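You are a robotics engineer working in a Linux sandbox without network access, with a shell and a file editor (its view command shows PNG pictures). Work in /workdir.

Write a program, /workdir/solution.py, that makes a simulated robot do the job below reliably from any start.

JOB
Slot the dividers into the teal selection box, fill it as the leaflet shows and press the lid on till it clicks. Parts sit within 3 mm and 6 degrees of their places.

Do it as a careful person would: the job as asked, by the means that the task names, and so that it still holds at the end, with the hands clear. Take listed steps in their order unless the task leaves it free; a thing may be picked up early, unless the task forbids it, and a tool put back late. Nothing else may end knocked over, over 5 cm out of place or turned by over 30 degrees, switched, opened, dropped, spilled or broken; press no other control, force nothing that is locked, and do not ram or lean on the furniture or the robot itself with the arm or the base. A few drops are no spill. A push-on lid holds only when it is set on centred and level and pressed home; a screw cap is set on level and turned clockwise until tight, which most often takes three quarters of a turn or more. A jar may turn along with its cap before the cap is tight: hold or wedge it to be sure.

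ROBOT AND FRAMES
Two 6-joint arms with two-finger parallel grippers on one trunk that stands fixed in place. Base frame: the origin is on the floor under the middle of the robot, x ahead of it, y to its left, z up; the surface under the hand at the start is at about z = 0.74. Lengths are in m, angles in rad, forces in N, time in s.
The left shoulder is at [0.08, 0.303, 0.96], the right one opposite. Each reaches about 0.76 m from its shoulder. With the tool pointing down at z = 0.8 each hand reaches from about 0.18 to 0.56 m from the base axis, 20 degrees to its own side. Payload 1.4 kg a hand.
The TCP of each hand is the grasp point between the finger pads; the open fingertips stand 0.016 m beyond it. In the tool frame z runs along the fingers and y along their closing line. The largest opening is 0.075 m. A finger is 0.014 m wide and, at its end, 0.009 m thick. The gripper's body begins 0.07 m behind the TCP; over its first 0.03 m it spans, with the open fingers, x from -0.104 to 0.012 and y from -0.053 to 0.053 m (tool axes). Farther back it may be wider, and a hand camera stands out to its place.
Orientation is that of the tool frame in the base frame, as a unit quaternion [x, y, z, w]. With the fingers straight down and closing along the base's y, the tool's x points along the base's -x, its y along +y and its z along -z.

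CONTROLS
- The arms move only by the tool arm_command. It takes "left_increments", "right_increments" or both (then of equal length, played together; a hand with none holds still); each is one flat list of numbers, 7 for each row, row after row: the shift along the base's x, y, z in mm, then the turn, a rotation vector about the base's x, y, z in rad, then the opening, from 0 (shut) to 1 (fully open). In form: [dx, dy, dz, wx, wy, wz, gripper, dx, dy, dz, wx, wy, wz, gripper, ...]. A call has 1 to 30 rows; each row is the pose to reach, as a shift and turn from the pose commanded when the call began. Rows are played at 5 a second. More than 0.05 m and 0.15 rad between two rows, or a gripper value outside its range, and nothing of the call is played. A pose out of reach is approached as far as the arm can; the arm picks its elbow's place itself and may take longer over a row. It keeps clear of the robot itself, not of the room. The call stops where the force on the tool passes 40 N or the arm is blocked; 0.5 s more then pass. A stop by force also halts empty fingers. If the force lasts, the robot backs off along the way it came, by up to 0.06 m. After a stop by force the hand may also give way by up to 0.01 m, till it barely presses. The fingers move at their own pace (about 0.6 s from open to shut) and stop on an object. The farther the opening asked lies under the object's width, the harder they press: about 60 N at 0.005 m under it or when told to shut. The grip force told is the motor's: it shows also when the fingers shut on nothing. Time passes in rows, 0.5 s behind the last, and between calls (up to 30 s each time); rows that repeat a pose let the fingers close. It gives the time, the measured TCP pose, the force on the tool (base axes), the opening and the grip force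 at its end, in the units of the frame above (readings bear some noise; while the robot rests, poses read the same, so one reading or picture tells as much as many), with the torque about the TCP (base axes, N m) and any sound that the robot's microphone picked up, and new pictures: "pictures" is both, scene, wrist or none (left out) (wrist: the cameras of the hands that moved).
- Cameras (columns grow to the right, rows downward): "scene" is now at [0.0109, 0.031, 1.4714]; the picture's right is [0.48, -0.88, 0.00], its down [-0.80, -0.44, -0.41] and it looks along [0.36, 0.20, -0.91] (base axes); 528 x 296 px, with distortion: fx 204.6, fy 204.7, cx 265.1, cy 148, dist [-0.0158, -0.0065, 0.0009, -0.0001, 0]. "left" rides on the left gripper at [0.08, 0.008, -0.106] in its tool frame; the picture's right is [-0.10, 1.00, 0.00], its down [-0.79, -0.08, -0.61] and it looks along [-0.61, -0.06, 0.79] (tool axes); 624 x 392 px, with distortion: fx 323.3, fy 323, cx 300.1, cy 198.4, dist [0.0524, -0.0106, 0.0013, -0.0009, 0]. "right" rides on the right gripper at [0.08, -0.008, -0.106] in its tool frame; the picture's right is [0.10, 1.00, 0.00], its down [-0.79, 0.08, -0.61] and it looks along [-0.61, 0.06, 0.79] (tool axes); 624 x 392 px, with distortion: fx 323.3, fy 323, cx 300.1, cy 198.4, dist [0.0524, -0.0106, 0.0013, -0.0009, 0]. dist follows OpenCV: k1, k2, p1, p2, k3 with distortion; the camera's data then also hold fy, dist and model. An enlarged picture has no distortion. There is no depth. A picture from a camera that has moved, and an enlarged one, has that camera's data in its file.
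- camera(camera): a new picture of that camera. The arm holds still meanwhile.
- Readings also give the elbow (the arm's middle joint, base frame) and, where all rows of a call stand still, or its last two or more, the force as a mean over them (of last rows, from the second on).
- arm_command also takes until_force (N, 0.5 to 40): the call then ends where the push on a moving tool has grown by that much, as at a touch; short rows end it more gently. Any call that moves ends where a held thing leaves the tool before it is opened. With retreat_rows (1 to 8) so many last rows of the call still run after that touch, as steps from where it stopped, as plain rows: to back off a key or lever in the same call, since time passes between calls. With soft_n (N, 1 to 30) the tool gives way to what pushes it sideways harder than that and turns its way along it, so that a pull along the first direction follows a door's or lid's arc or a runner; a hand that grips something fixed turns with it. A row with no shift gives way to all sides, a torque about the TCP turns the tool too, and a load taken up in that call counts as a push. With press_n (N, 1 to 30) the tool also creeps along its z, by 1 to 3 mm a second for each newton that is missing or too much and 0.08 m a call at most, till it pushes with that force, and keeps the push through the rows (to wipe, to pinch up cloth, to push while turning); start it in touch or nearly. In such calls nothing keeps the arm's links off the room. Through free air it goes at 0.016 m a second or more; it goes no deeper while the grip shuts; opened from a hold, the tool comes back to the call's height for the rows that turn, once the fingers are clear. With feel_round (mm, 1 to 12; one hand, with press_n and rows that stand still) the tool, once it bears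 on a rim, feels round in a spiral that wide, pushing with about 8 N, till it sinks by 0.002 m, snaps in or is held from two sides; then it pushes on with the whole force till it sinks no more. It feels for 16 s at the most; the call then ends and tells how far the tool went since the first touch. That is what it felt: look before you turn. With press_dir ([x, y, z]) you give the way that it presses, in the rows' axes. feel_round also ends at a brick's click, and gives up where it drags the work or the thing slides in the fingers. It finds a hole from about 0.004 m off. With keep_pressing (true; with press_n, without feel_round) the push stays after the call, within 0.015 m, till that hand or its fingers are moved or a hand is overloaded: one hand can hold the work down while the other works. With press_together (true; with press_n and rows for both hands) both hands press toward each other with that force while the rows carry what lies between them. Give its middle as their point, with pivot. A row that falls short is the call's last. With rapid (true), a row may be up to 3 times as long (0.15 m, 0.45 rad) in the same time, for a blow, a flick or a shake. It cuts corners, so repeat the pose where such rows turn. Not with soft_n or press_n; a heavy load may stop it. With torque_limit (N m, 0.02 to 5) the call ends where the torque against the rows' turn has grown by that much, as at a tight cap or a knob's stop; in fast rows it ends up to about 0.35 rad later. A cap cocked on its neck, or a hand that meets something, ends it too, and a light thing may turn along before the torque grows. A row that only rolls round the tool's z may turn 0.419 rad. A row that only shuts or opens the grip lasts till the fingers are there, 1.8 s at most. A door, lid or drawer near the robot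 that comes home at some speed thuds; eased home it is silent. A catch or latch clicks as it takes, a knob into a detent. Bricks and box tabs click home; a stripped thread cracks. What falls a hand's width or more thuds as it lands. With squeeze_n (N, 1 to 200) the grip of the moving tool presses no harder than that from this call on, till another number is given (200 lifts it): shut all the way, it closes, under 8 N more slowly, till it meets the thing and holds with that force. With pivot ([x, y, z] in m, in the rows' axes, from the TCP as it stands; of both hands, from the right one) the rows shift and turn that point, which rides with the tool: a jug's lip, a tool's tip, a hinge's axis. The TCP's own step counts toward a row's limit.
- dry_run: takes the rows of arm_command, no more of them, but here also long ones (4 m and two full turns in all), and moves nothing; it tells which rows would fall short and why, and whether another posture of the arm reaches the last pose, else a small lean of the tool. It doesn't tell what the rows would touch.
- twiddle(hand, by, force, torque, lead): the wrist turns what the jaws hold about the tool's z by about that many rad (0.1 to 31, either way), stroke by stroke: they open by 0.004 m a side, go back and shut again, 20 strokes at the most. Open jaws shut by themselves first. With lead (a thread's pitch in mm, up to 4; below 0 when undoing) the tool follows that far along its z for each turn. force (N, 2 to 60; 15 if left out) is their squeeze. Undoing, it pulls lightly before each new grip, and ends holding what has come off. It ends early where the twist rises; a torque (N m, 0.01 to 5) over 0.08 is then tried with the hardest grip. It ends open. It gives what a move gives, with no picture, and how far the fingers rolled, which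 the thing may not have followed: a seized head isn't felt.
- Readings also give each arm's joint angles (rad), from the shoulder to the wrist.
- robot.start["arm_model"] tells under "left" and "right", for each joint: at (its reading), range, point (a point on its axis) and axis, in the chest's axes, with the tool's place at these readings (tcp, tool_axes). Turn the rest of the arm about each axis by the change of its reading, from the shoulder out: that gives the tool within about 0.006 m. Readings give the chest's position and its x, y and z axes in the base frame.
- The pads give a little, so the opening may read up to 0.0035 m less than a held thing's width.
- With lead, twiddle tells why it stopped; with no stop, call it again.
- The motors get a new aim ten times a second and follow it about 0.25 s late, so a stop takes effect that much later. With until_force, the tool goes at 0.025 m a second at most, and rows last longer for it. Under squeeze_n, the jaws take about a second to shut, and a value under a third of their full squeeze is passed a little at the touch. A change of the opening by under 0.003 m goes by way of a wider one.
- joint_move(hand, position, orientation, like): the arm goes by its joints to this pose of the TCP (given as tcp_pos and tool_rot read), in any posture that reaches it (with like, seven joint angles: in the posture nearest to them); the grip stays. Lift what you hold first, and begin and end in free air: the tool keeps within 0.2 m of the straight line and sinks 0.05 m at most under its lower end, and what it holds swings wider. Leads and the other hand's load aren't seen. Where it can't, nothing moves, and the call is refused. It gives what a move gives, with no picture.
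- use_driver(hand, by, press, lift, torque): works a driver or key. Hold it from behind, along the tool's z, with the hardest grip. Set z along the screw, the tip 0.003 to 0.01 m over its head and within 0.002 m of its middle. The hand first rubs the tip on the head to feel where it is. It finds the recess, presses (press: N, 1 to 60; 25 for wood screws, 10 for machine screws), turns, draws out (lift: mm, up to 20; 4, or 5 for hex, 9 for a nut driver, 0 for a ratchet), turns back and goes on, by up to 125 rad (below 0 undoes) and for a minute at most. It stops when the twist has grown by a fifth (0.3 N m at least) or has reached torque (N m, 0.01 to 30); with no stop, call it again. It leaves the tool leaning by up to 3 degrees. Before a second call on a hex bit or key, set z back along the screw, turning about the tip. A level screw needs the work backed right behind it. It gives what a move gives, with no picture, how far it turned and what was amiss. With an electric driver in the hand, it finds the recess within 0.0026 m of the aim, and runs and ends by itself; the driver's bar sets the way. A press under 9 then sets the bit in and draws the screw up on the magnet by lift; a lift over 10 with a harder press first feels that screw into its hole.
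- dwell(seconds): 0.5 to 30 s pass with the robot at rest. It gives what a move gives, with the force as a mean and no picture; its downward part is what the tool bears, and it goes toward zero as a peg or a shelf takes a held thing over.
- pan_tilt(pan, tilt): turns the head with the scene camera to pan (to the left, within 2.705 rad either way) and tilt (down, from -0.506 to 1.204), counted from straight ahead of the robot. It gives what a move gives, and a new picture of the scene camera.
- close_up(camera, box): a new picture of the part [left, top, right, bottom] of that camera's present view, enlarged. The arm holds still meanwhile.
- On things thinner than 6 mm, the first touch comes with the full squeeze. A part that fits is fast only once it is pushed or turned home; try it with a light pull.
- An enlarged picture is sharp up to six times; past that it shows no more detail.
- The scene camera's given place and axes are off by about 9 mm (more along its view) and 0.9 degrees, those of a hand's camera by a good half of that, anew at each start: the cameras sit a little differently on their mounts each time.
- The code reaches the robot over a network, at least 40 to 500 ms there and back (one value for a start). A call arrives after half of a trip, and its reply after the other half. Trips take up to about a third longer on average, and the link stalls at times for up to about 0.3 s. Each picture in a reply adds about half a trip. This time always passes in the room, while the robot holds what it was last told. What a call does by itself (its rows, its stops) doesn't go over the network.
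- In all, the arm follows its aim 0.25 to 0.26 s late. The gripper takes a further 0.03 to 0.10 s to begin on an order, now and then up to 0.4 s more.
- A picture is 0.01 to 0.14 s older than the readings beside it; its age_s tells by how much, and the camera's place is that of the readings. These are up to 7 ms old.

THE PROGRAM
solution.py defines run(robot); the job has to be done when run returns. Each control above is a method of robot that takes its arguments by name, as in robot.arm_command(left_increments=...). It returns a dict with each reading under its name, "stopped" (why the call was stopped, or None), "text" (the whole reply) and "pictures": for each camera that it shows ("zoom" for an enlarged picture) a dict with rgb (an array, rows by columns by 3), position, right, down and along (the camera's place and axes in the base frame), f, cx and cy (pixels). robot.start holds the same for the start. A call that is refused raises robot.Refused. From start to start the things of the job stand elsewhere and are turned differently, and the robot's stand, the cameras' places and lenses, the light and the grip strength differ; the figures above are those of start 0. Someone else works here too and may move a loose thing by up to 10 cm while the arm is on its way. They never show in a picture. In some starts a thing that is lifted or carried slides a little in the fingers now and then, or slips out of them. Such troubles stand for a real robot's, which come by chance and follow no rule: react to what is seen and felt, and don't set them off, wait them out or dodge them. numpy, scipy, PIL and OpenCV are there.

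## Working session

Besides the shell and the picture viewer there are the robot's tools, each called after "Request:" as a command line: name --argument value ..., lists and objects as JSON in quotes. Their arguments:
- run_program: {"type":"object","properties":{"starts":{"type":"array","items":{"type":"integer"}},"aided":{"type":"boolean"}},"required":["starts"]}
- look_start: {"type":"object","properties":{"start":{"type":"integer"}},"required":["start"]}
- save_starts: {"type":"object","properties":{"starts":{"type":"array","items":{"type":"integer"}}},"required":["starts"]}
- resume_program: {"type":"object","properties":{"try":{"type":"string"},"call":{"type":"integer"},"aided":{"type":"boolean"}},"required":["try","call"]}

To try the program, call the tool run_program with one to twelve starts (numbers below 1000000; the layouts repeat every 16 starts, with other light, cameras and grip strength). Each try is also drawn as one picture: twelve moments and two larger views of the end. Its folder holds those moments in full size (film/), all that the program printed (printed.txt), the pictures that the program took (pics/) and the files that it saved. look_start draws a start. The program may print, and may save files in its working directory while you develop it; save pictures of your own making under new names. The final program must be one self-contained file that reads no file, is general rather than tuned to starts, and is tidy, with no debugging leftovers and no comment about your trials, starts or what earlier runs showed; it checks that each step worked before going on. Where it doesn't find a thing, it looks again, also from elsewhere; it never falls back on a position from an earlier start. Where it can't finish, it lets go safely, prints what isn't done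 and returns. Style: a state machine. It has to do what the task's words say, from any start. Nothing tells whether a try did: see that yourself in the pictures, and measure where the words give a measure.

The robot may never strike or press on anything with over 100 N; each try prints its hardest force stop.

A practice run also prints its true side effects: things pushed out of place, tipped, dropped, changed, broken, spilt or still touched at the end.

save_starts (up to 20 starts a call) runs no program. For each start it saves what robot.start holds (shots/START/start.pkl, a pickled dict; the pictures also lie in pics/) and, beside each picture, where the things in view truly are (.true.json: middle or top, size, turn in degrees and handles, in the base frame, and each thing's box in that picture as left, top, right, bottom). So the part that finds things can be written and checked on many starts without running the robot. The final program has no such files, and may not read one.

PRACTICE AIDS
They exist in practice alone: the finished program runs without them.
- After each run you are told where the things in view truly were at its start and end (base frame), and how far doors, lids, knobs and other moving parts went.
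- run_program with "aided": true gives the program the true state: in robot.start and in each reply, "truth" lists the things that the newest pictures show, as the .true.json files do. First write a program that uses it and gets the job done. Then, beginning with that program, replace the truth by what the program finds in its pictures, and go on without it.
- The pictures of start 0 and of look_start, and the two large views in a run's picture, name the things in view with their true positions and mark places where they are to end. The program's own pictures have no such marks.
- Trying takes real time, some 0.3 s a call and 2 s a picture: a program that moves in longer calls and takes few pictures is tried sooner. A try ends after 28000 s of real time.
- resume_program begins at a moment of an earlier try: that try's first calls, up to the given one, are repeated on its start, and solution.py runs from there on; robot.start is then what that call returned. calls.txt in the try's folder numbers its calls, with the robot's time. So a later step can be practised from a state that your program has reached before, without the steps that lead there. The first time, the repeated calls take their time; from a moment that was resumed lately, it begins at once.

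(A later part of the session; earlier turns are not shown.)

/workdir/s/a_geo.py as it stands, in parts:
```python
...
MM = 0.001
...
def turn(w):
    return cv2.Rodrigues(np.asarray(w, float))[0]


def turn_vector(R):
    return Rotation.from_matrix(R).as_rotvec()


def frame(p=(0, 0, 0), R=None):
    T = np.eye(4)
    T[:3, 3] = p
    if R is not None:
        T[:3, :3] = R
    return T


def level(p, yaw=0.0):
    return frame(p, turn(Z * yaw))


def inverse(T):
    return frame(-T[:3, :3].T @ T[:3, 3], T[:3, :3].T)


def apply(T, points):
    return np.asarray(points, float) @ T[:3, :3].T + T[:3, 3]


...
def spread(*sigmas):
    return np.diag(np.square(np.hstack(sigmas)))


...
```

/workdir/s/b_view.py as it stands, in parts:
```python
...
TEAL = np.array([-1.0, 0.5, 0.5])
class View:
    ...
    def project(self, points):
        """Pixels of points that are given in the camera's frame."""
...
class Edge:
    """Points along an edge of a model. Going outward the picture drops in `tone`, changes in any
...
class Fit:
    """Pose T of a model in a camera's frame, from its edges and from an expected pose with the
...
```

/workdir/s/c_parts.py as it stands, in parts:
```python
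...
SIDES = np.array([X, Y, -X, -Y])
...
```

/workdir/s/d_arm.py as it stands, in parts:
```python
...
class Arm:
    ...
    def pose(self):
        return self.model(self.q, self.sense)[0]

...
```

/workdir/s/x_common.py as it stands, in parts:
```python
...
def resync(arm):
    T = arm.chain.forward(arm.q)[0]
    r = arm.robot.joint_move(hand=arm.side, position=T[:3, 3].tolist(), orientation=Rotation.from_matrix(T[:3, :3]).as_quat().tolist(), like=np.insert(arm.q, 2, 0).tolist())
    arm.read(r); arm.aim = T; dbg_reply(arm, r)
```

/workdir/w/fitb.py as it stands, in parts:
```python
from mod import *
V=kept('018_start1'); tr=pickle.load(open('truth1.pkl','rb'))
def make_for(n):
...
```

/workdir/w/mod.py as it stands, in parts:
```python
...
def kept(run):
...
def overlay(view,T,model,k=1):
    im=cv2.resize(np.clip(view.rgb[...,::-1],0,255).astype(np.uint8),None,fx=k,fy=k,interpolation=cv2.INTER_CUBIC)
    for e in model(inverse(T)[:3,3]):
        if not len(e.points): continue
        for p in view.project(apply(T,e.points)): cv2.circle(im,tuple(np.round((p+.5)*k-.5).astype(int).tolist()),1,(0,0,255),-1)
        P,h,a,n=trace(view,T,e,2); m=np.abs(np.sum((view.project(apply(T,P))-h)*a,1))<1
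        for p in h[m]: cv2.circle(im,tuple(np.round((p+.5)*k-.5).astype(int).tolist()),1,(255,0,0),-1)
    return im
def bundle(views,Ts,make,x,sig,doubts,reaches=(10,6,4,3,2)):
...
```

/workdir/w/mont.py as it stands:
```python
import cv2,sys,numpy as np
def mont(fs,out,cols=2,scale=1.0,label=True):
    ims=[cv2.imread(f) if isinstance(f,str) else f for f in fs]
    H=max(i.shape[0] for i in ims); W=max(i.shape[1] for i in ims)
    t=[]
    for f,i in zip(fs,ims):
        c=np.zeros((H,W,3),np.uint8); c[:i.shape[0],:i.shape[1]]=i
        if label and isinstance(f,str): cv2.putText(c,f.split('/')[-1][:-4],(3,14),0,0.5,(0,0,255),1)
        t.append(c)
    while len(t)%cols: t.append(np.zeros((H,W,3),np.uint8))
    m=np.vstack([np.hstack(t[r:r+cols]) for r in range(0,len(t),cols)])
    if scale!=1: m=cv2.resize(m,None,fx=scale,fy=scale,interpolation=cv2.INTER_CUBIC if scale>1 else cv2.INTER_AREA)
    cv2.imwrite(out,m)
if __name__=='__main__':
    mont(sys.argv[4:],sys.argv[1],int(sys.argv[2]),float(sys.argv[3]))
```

View /workdir/w/a.png

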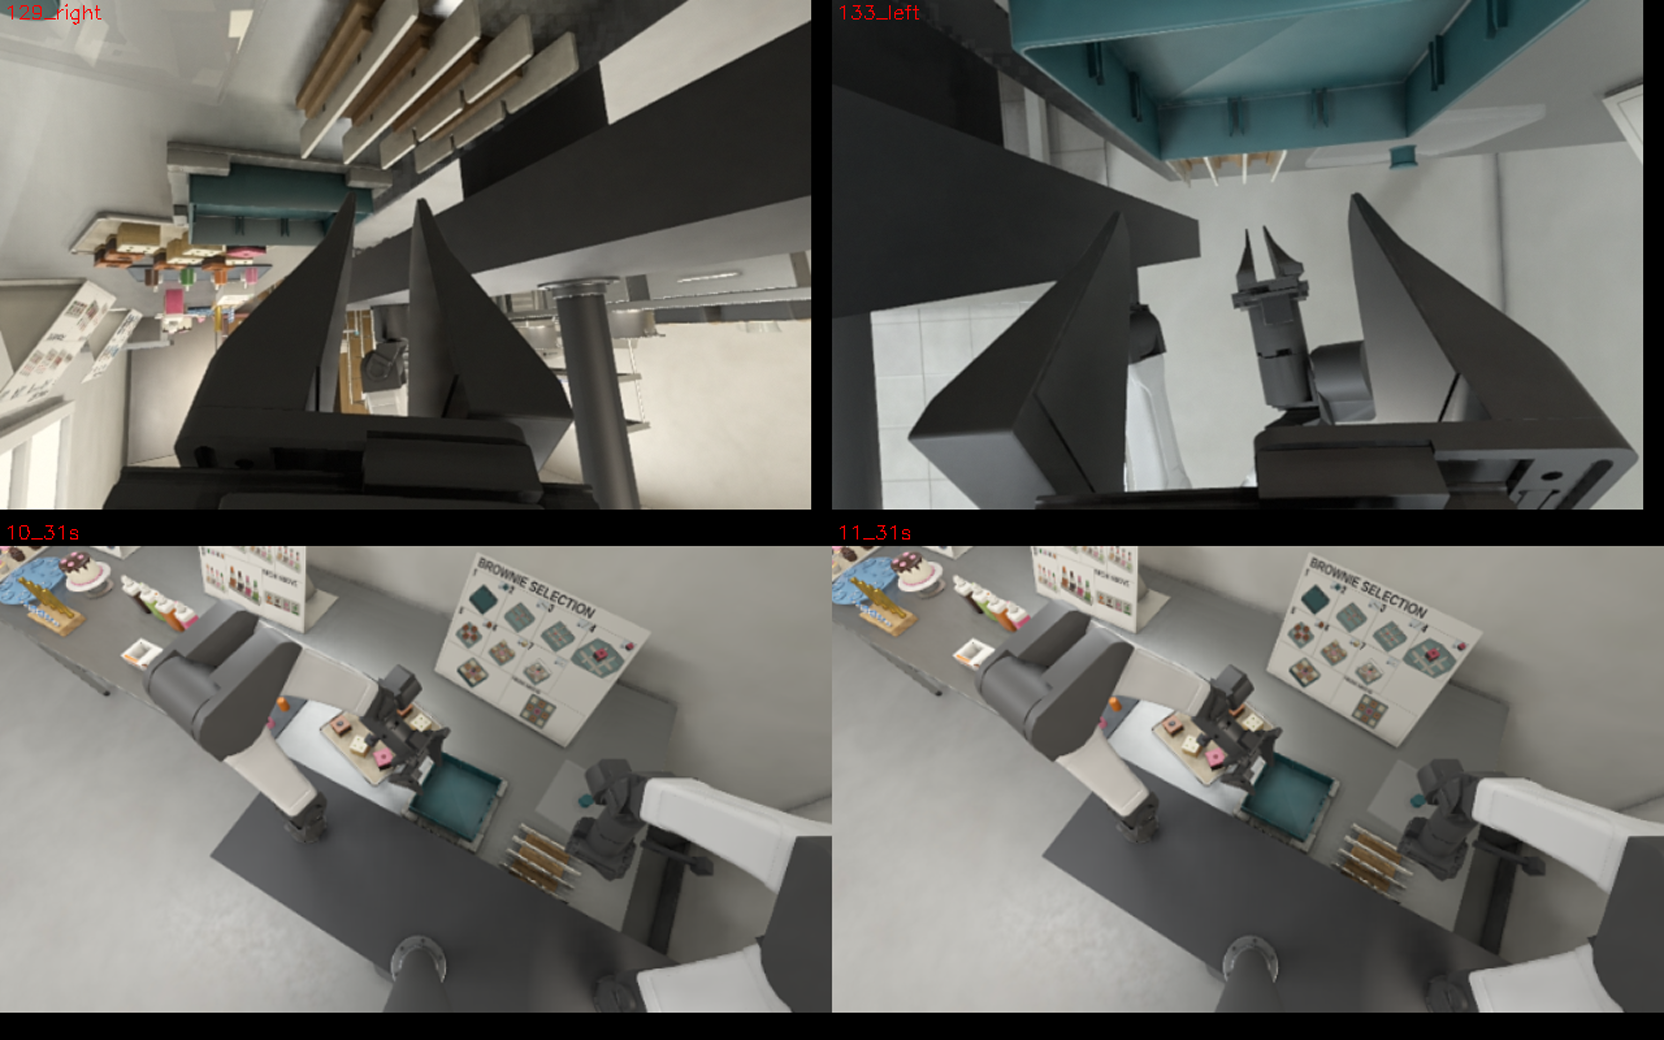

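```bash
cd /workdir/w; cat > t6.py <<'E'
from mod import *
V=kept('020_start1'); print([v.tag for v in V])
ims=[v.rgb[...,::-1].astype(np.uint8) for v in V if v.tag in ('hover','hover_scene','lifted','lifted_scene','low','low_scene','free','free_scene')]
ims=[cv2.resize(i,None,fx=1.32,fy=1.32,interpolation=cv2.INTER_CUBIC) if i.shape[0]<300 else i for i in ims]
mont(ims,'a.png',2,1.15)
E
python3 t6.py
```

```text
['hover', 'hover_scene', 'gripped', 'gripped_scene', 'lifted', 'lifted_scene', 'high', 'high_scene', 'low', 'low_scene', 'on', 'on_scene', 'pressed', 'pressed_scene', 'free', 'free_scene']
```

View /workdir/w/a.png

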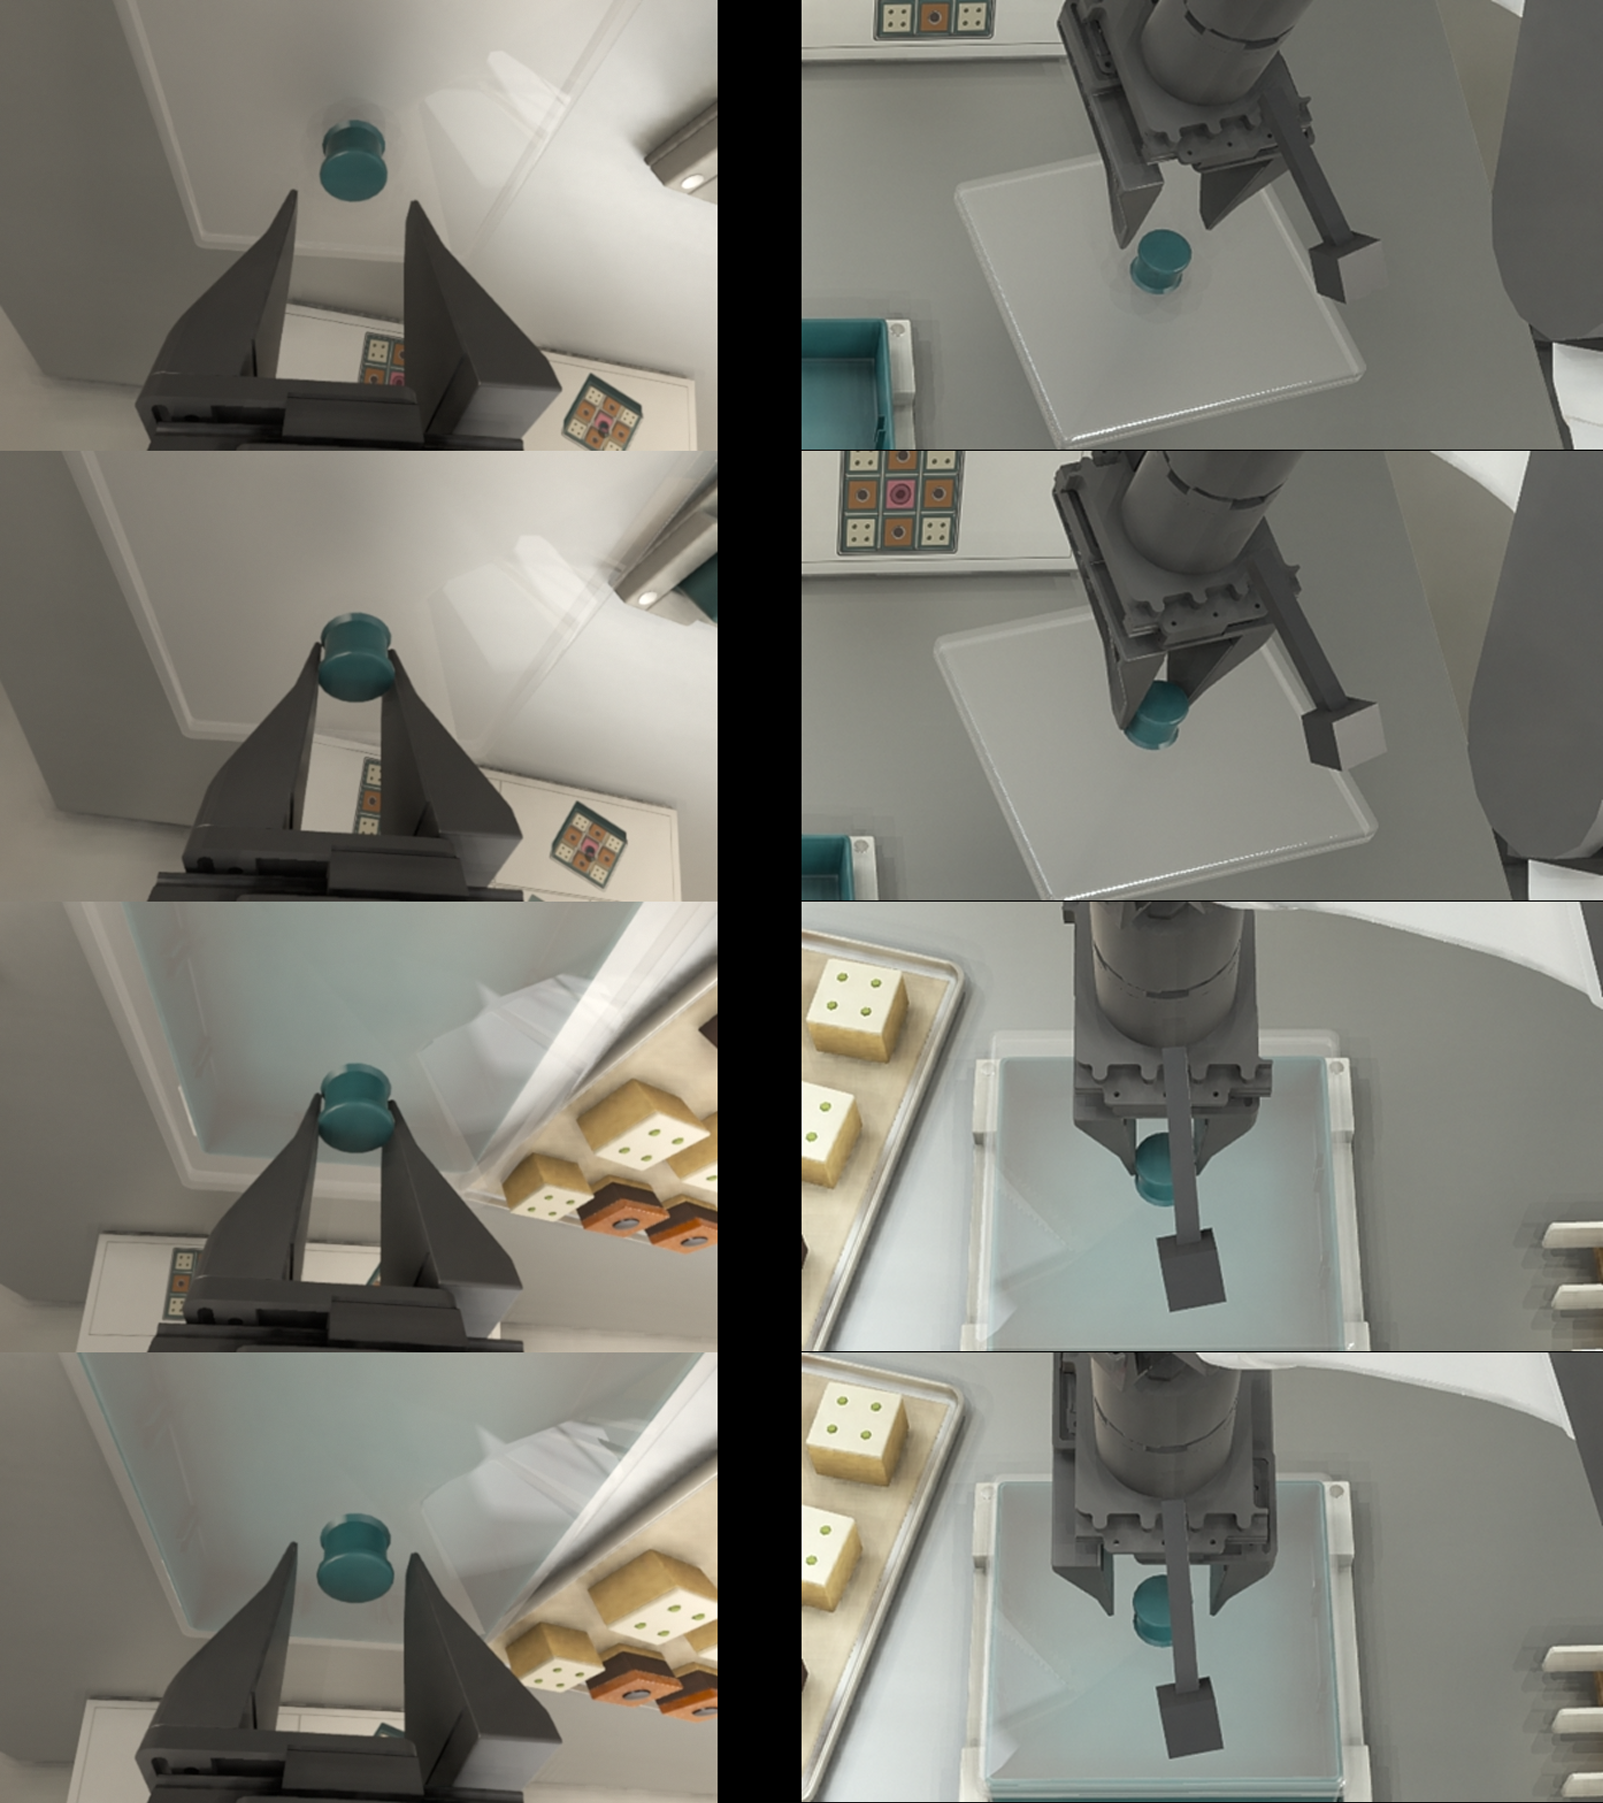

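```bash
cd /workdir
cd w; cat > fitl.py <<'E'
from mod import *
V=[v for v in kept('018_start1') if v.tag in('lid','lid_zoom')]; V2=[v for v in kept('020_start1') if v.tag in ('hover','hover_scene','gripped_scene')]
LIGHT=np.ones(3)/3
def make(x):
    half,zt,zb,r1,z1,r2,z2=np.array(x)*MM
    def edges(eye):
        out=[]; s=np.linspace(-74,74,25)[:,None]*MM
        for nm in SIDES:
            al=np.cross(Z,nm); d=eye@nm-0.0845
            if abs(d)>0.005: out.append(Edge(nm*half-Z*(zb if d>0 else zt)+s*al,al,nm,LIGHT,0.5,span=4.5))
        h=np.arctan2(eye[1],eye[0])
        for r,z,a in ((r1,z1,h+np.pi+np.linspace(-1.6,1.6,19)),(r2,z2,h+np.linspace(-1.1,1.1,13))):
            rad=np.c_[np.cos(a),np.sin(a),0*a]; out.append(Edge(rad*r-Z*z,np.cross(Z,rad),rad,TEAL))
        return out
    return edges
x=[84.5,21,33,13.5,1,13,18]; P=level([0.52,-0.245,0.773],np.radians(15)); vs=V+V2
D=spread([.005,.005,.003],[.015,.015,.02]); Ds=spread([.01,.01,.008],[.015,.015,.02])
Ts=[]
for v in vs:
    T=inverse(v.pose)@P
    if 'scene' in v.tag:
        m=(v.rgb@TEAL>15).astype(np.uint8); n,l,st,c=cv2.connectedComponentsWithStats(m); uv=v.project(apply(T,[0,0,-.009])); i=1+np.argmin(np.linalg.norm(c[1:]-uv,axis=1)); du,dv=(c[i]-uv)/v.focal; T=frame(R=turn([-dv,du,0]))@T
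    Ts.append(Fit(v,make(x),T,Ds if 'scene' in v.tag else D,None,(14,8,5)).T)
x,Ts=bundle(vs,Ts,make,x,[.3,2,1,1,1,1,2],[D]*len(vs),(8,6,4,3,2))
for v,T in zip(vs,Ts): print(v.tag,(v.pose@T)[:3,3]*1000,np.degrees(turn_vector((v.pose@T)[:3,:3])))
mont([overlay(v,T,make(x)) for v,T in zip(vs,Ts)],'a.png',3,1)
E
python3 fitl.py
```

```text
x [84.25, 21.38, 32.77, 13.56, 0.4, 13.85, 20.95] sd [0.22, 0.63, 0.67, 0.06, 0.56, 0.1, 0.58] med 0.11
    [-1.1  0.4  0.5 -4.5 -0.8 -5.5]
    [ -3.8   0.8   0.3   1.2 -14.8   2.2]
    [-0.3  0.3  0.7 -3.7 -2.  -4.1]
    [ 1.   0.1 -2.  -6.  -2.5  0. ]
    [-1.5 -0.1  0.8  0.9 -5.9  0.2]
    [-2.8 -0.   2.  -6.2  1.   0. ]
    [-1.4 -0.   0.9  0.6 -5.2  0.8]
    [  2.9  -0.8  -3.3 -17.3  -9.1   6.1]
    [-0.2  0.4  0.1 -9.5 -9.8 -0.6]
lid [ 516.7 -247.   772.3] [-0.7  0.6 14.3]
lid_zoom [ 515.2 -246.7  773. ] [-0.7  0.5 14.9]
lid [ 518.9 -246.4  770.7] [-0.9 -0.3 14.3]
lid_zoom [ 518.1 -246.5  772.3] [-0.4 -0.2 15. ]
lid [ 516.2 -245.1  770.5] [-0.8  0.1 14.6]
lid_zoom [ 517.3 -245.8  775. ] [-0.4  0.  15. ]
hover [ 517.6 -245.6  771.4] [-0.8 -0.1 14.6]
hover_scene [ 525.7 -230.   745.6] [ 0.5  1.5 14.9]
gripped_scene [ 527.8 -230.6  741.8] [ 0.7  1.  15.2]
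```

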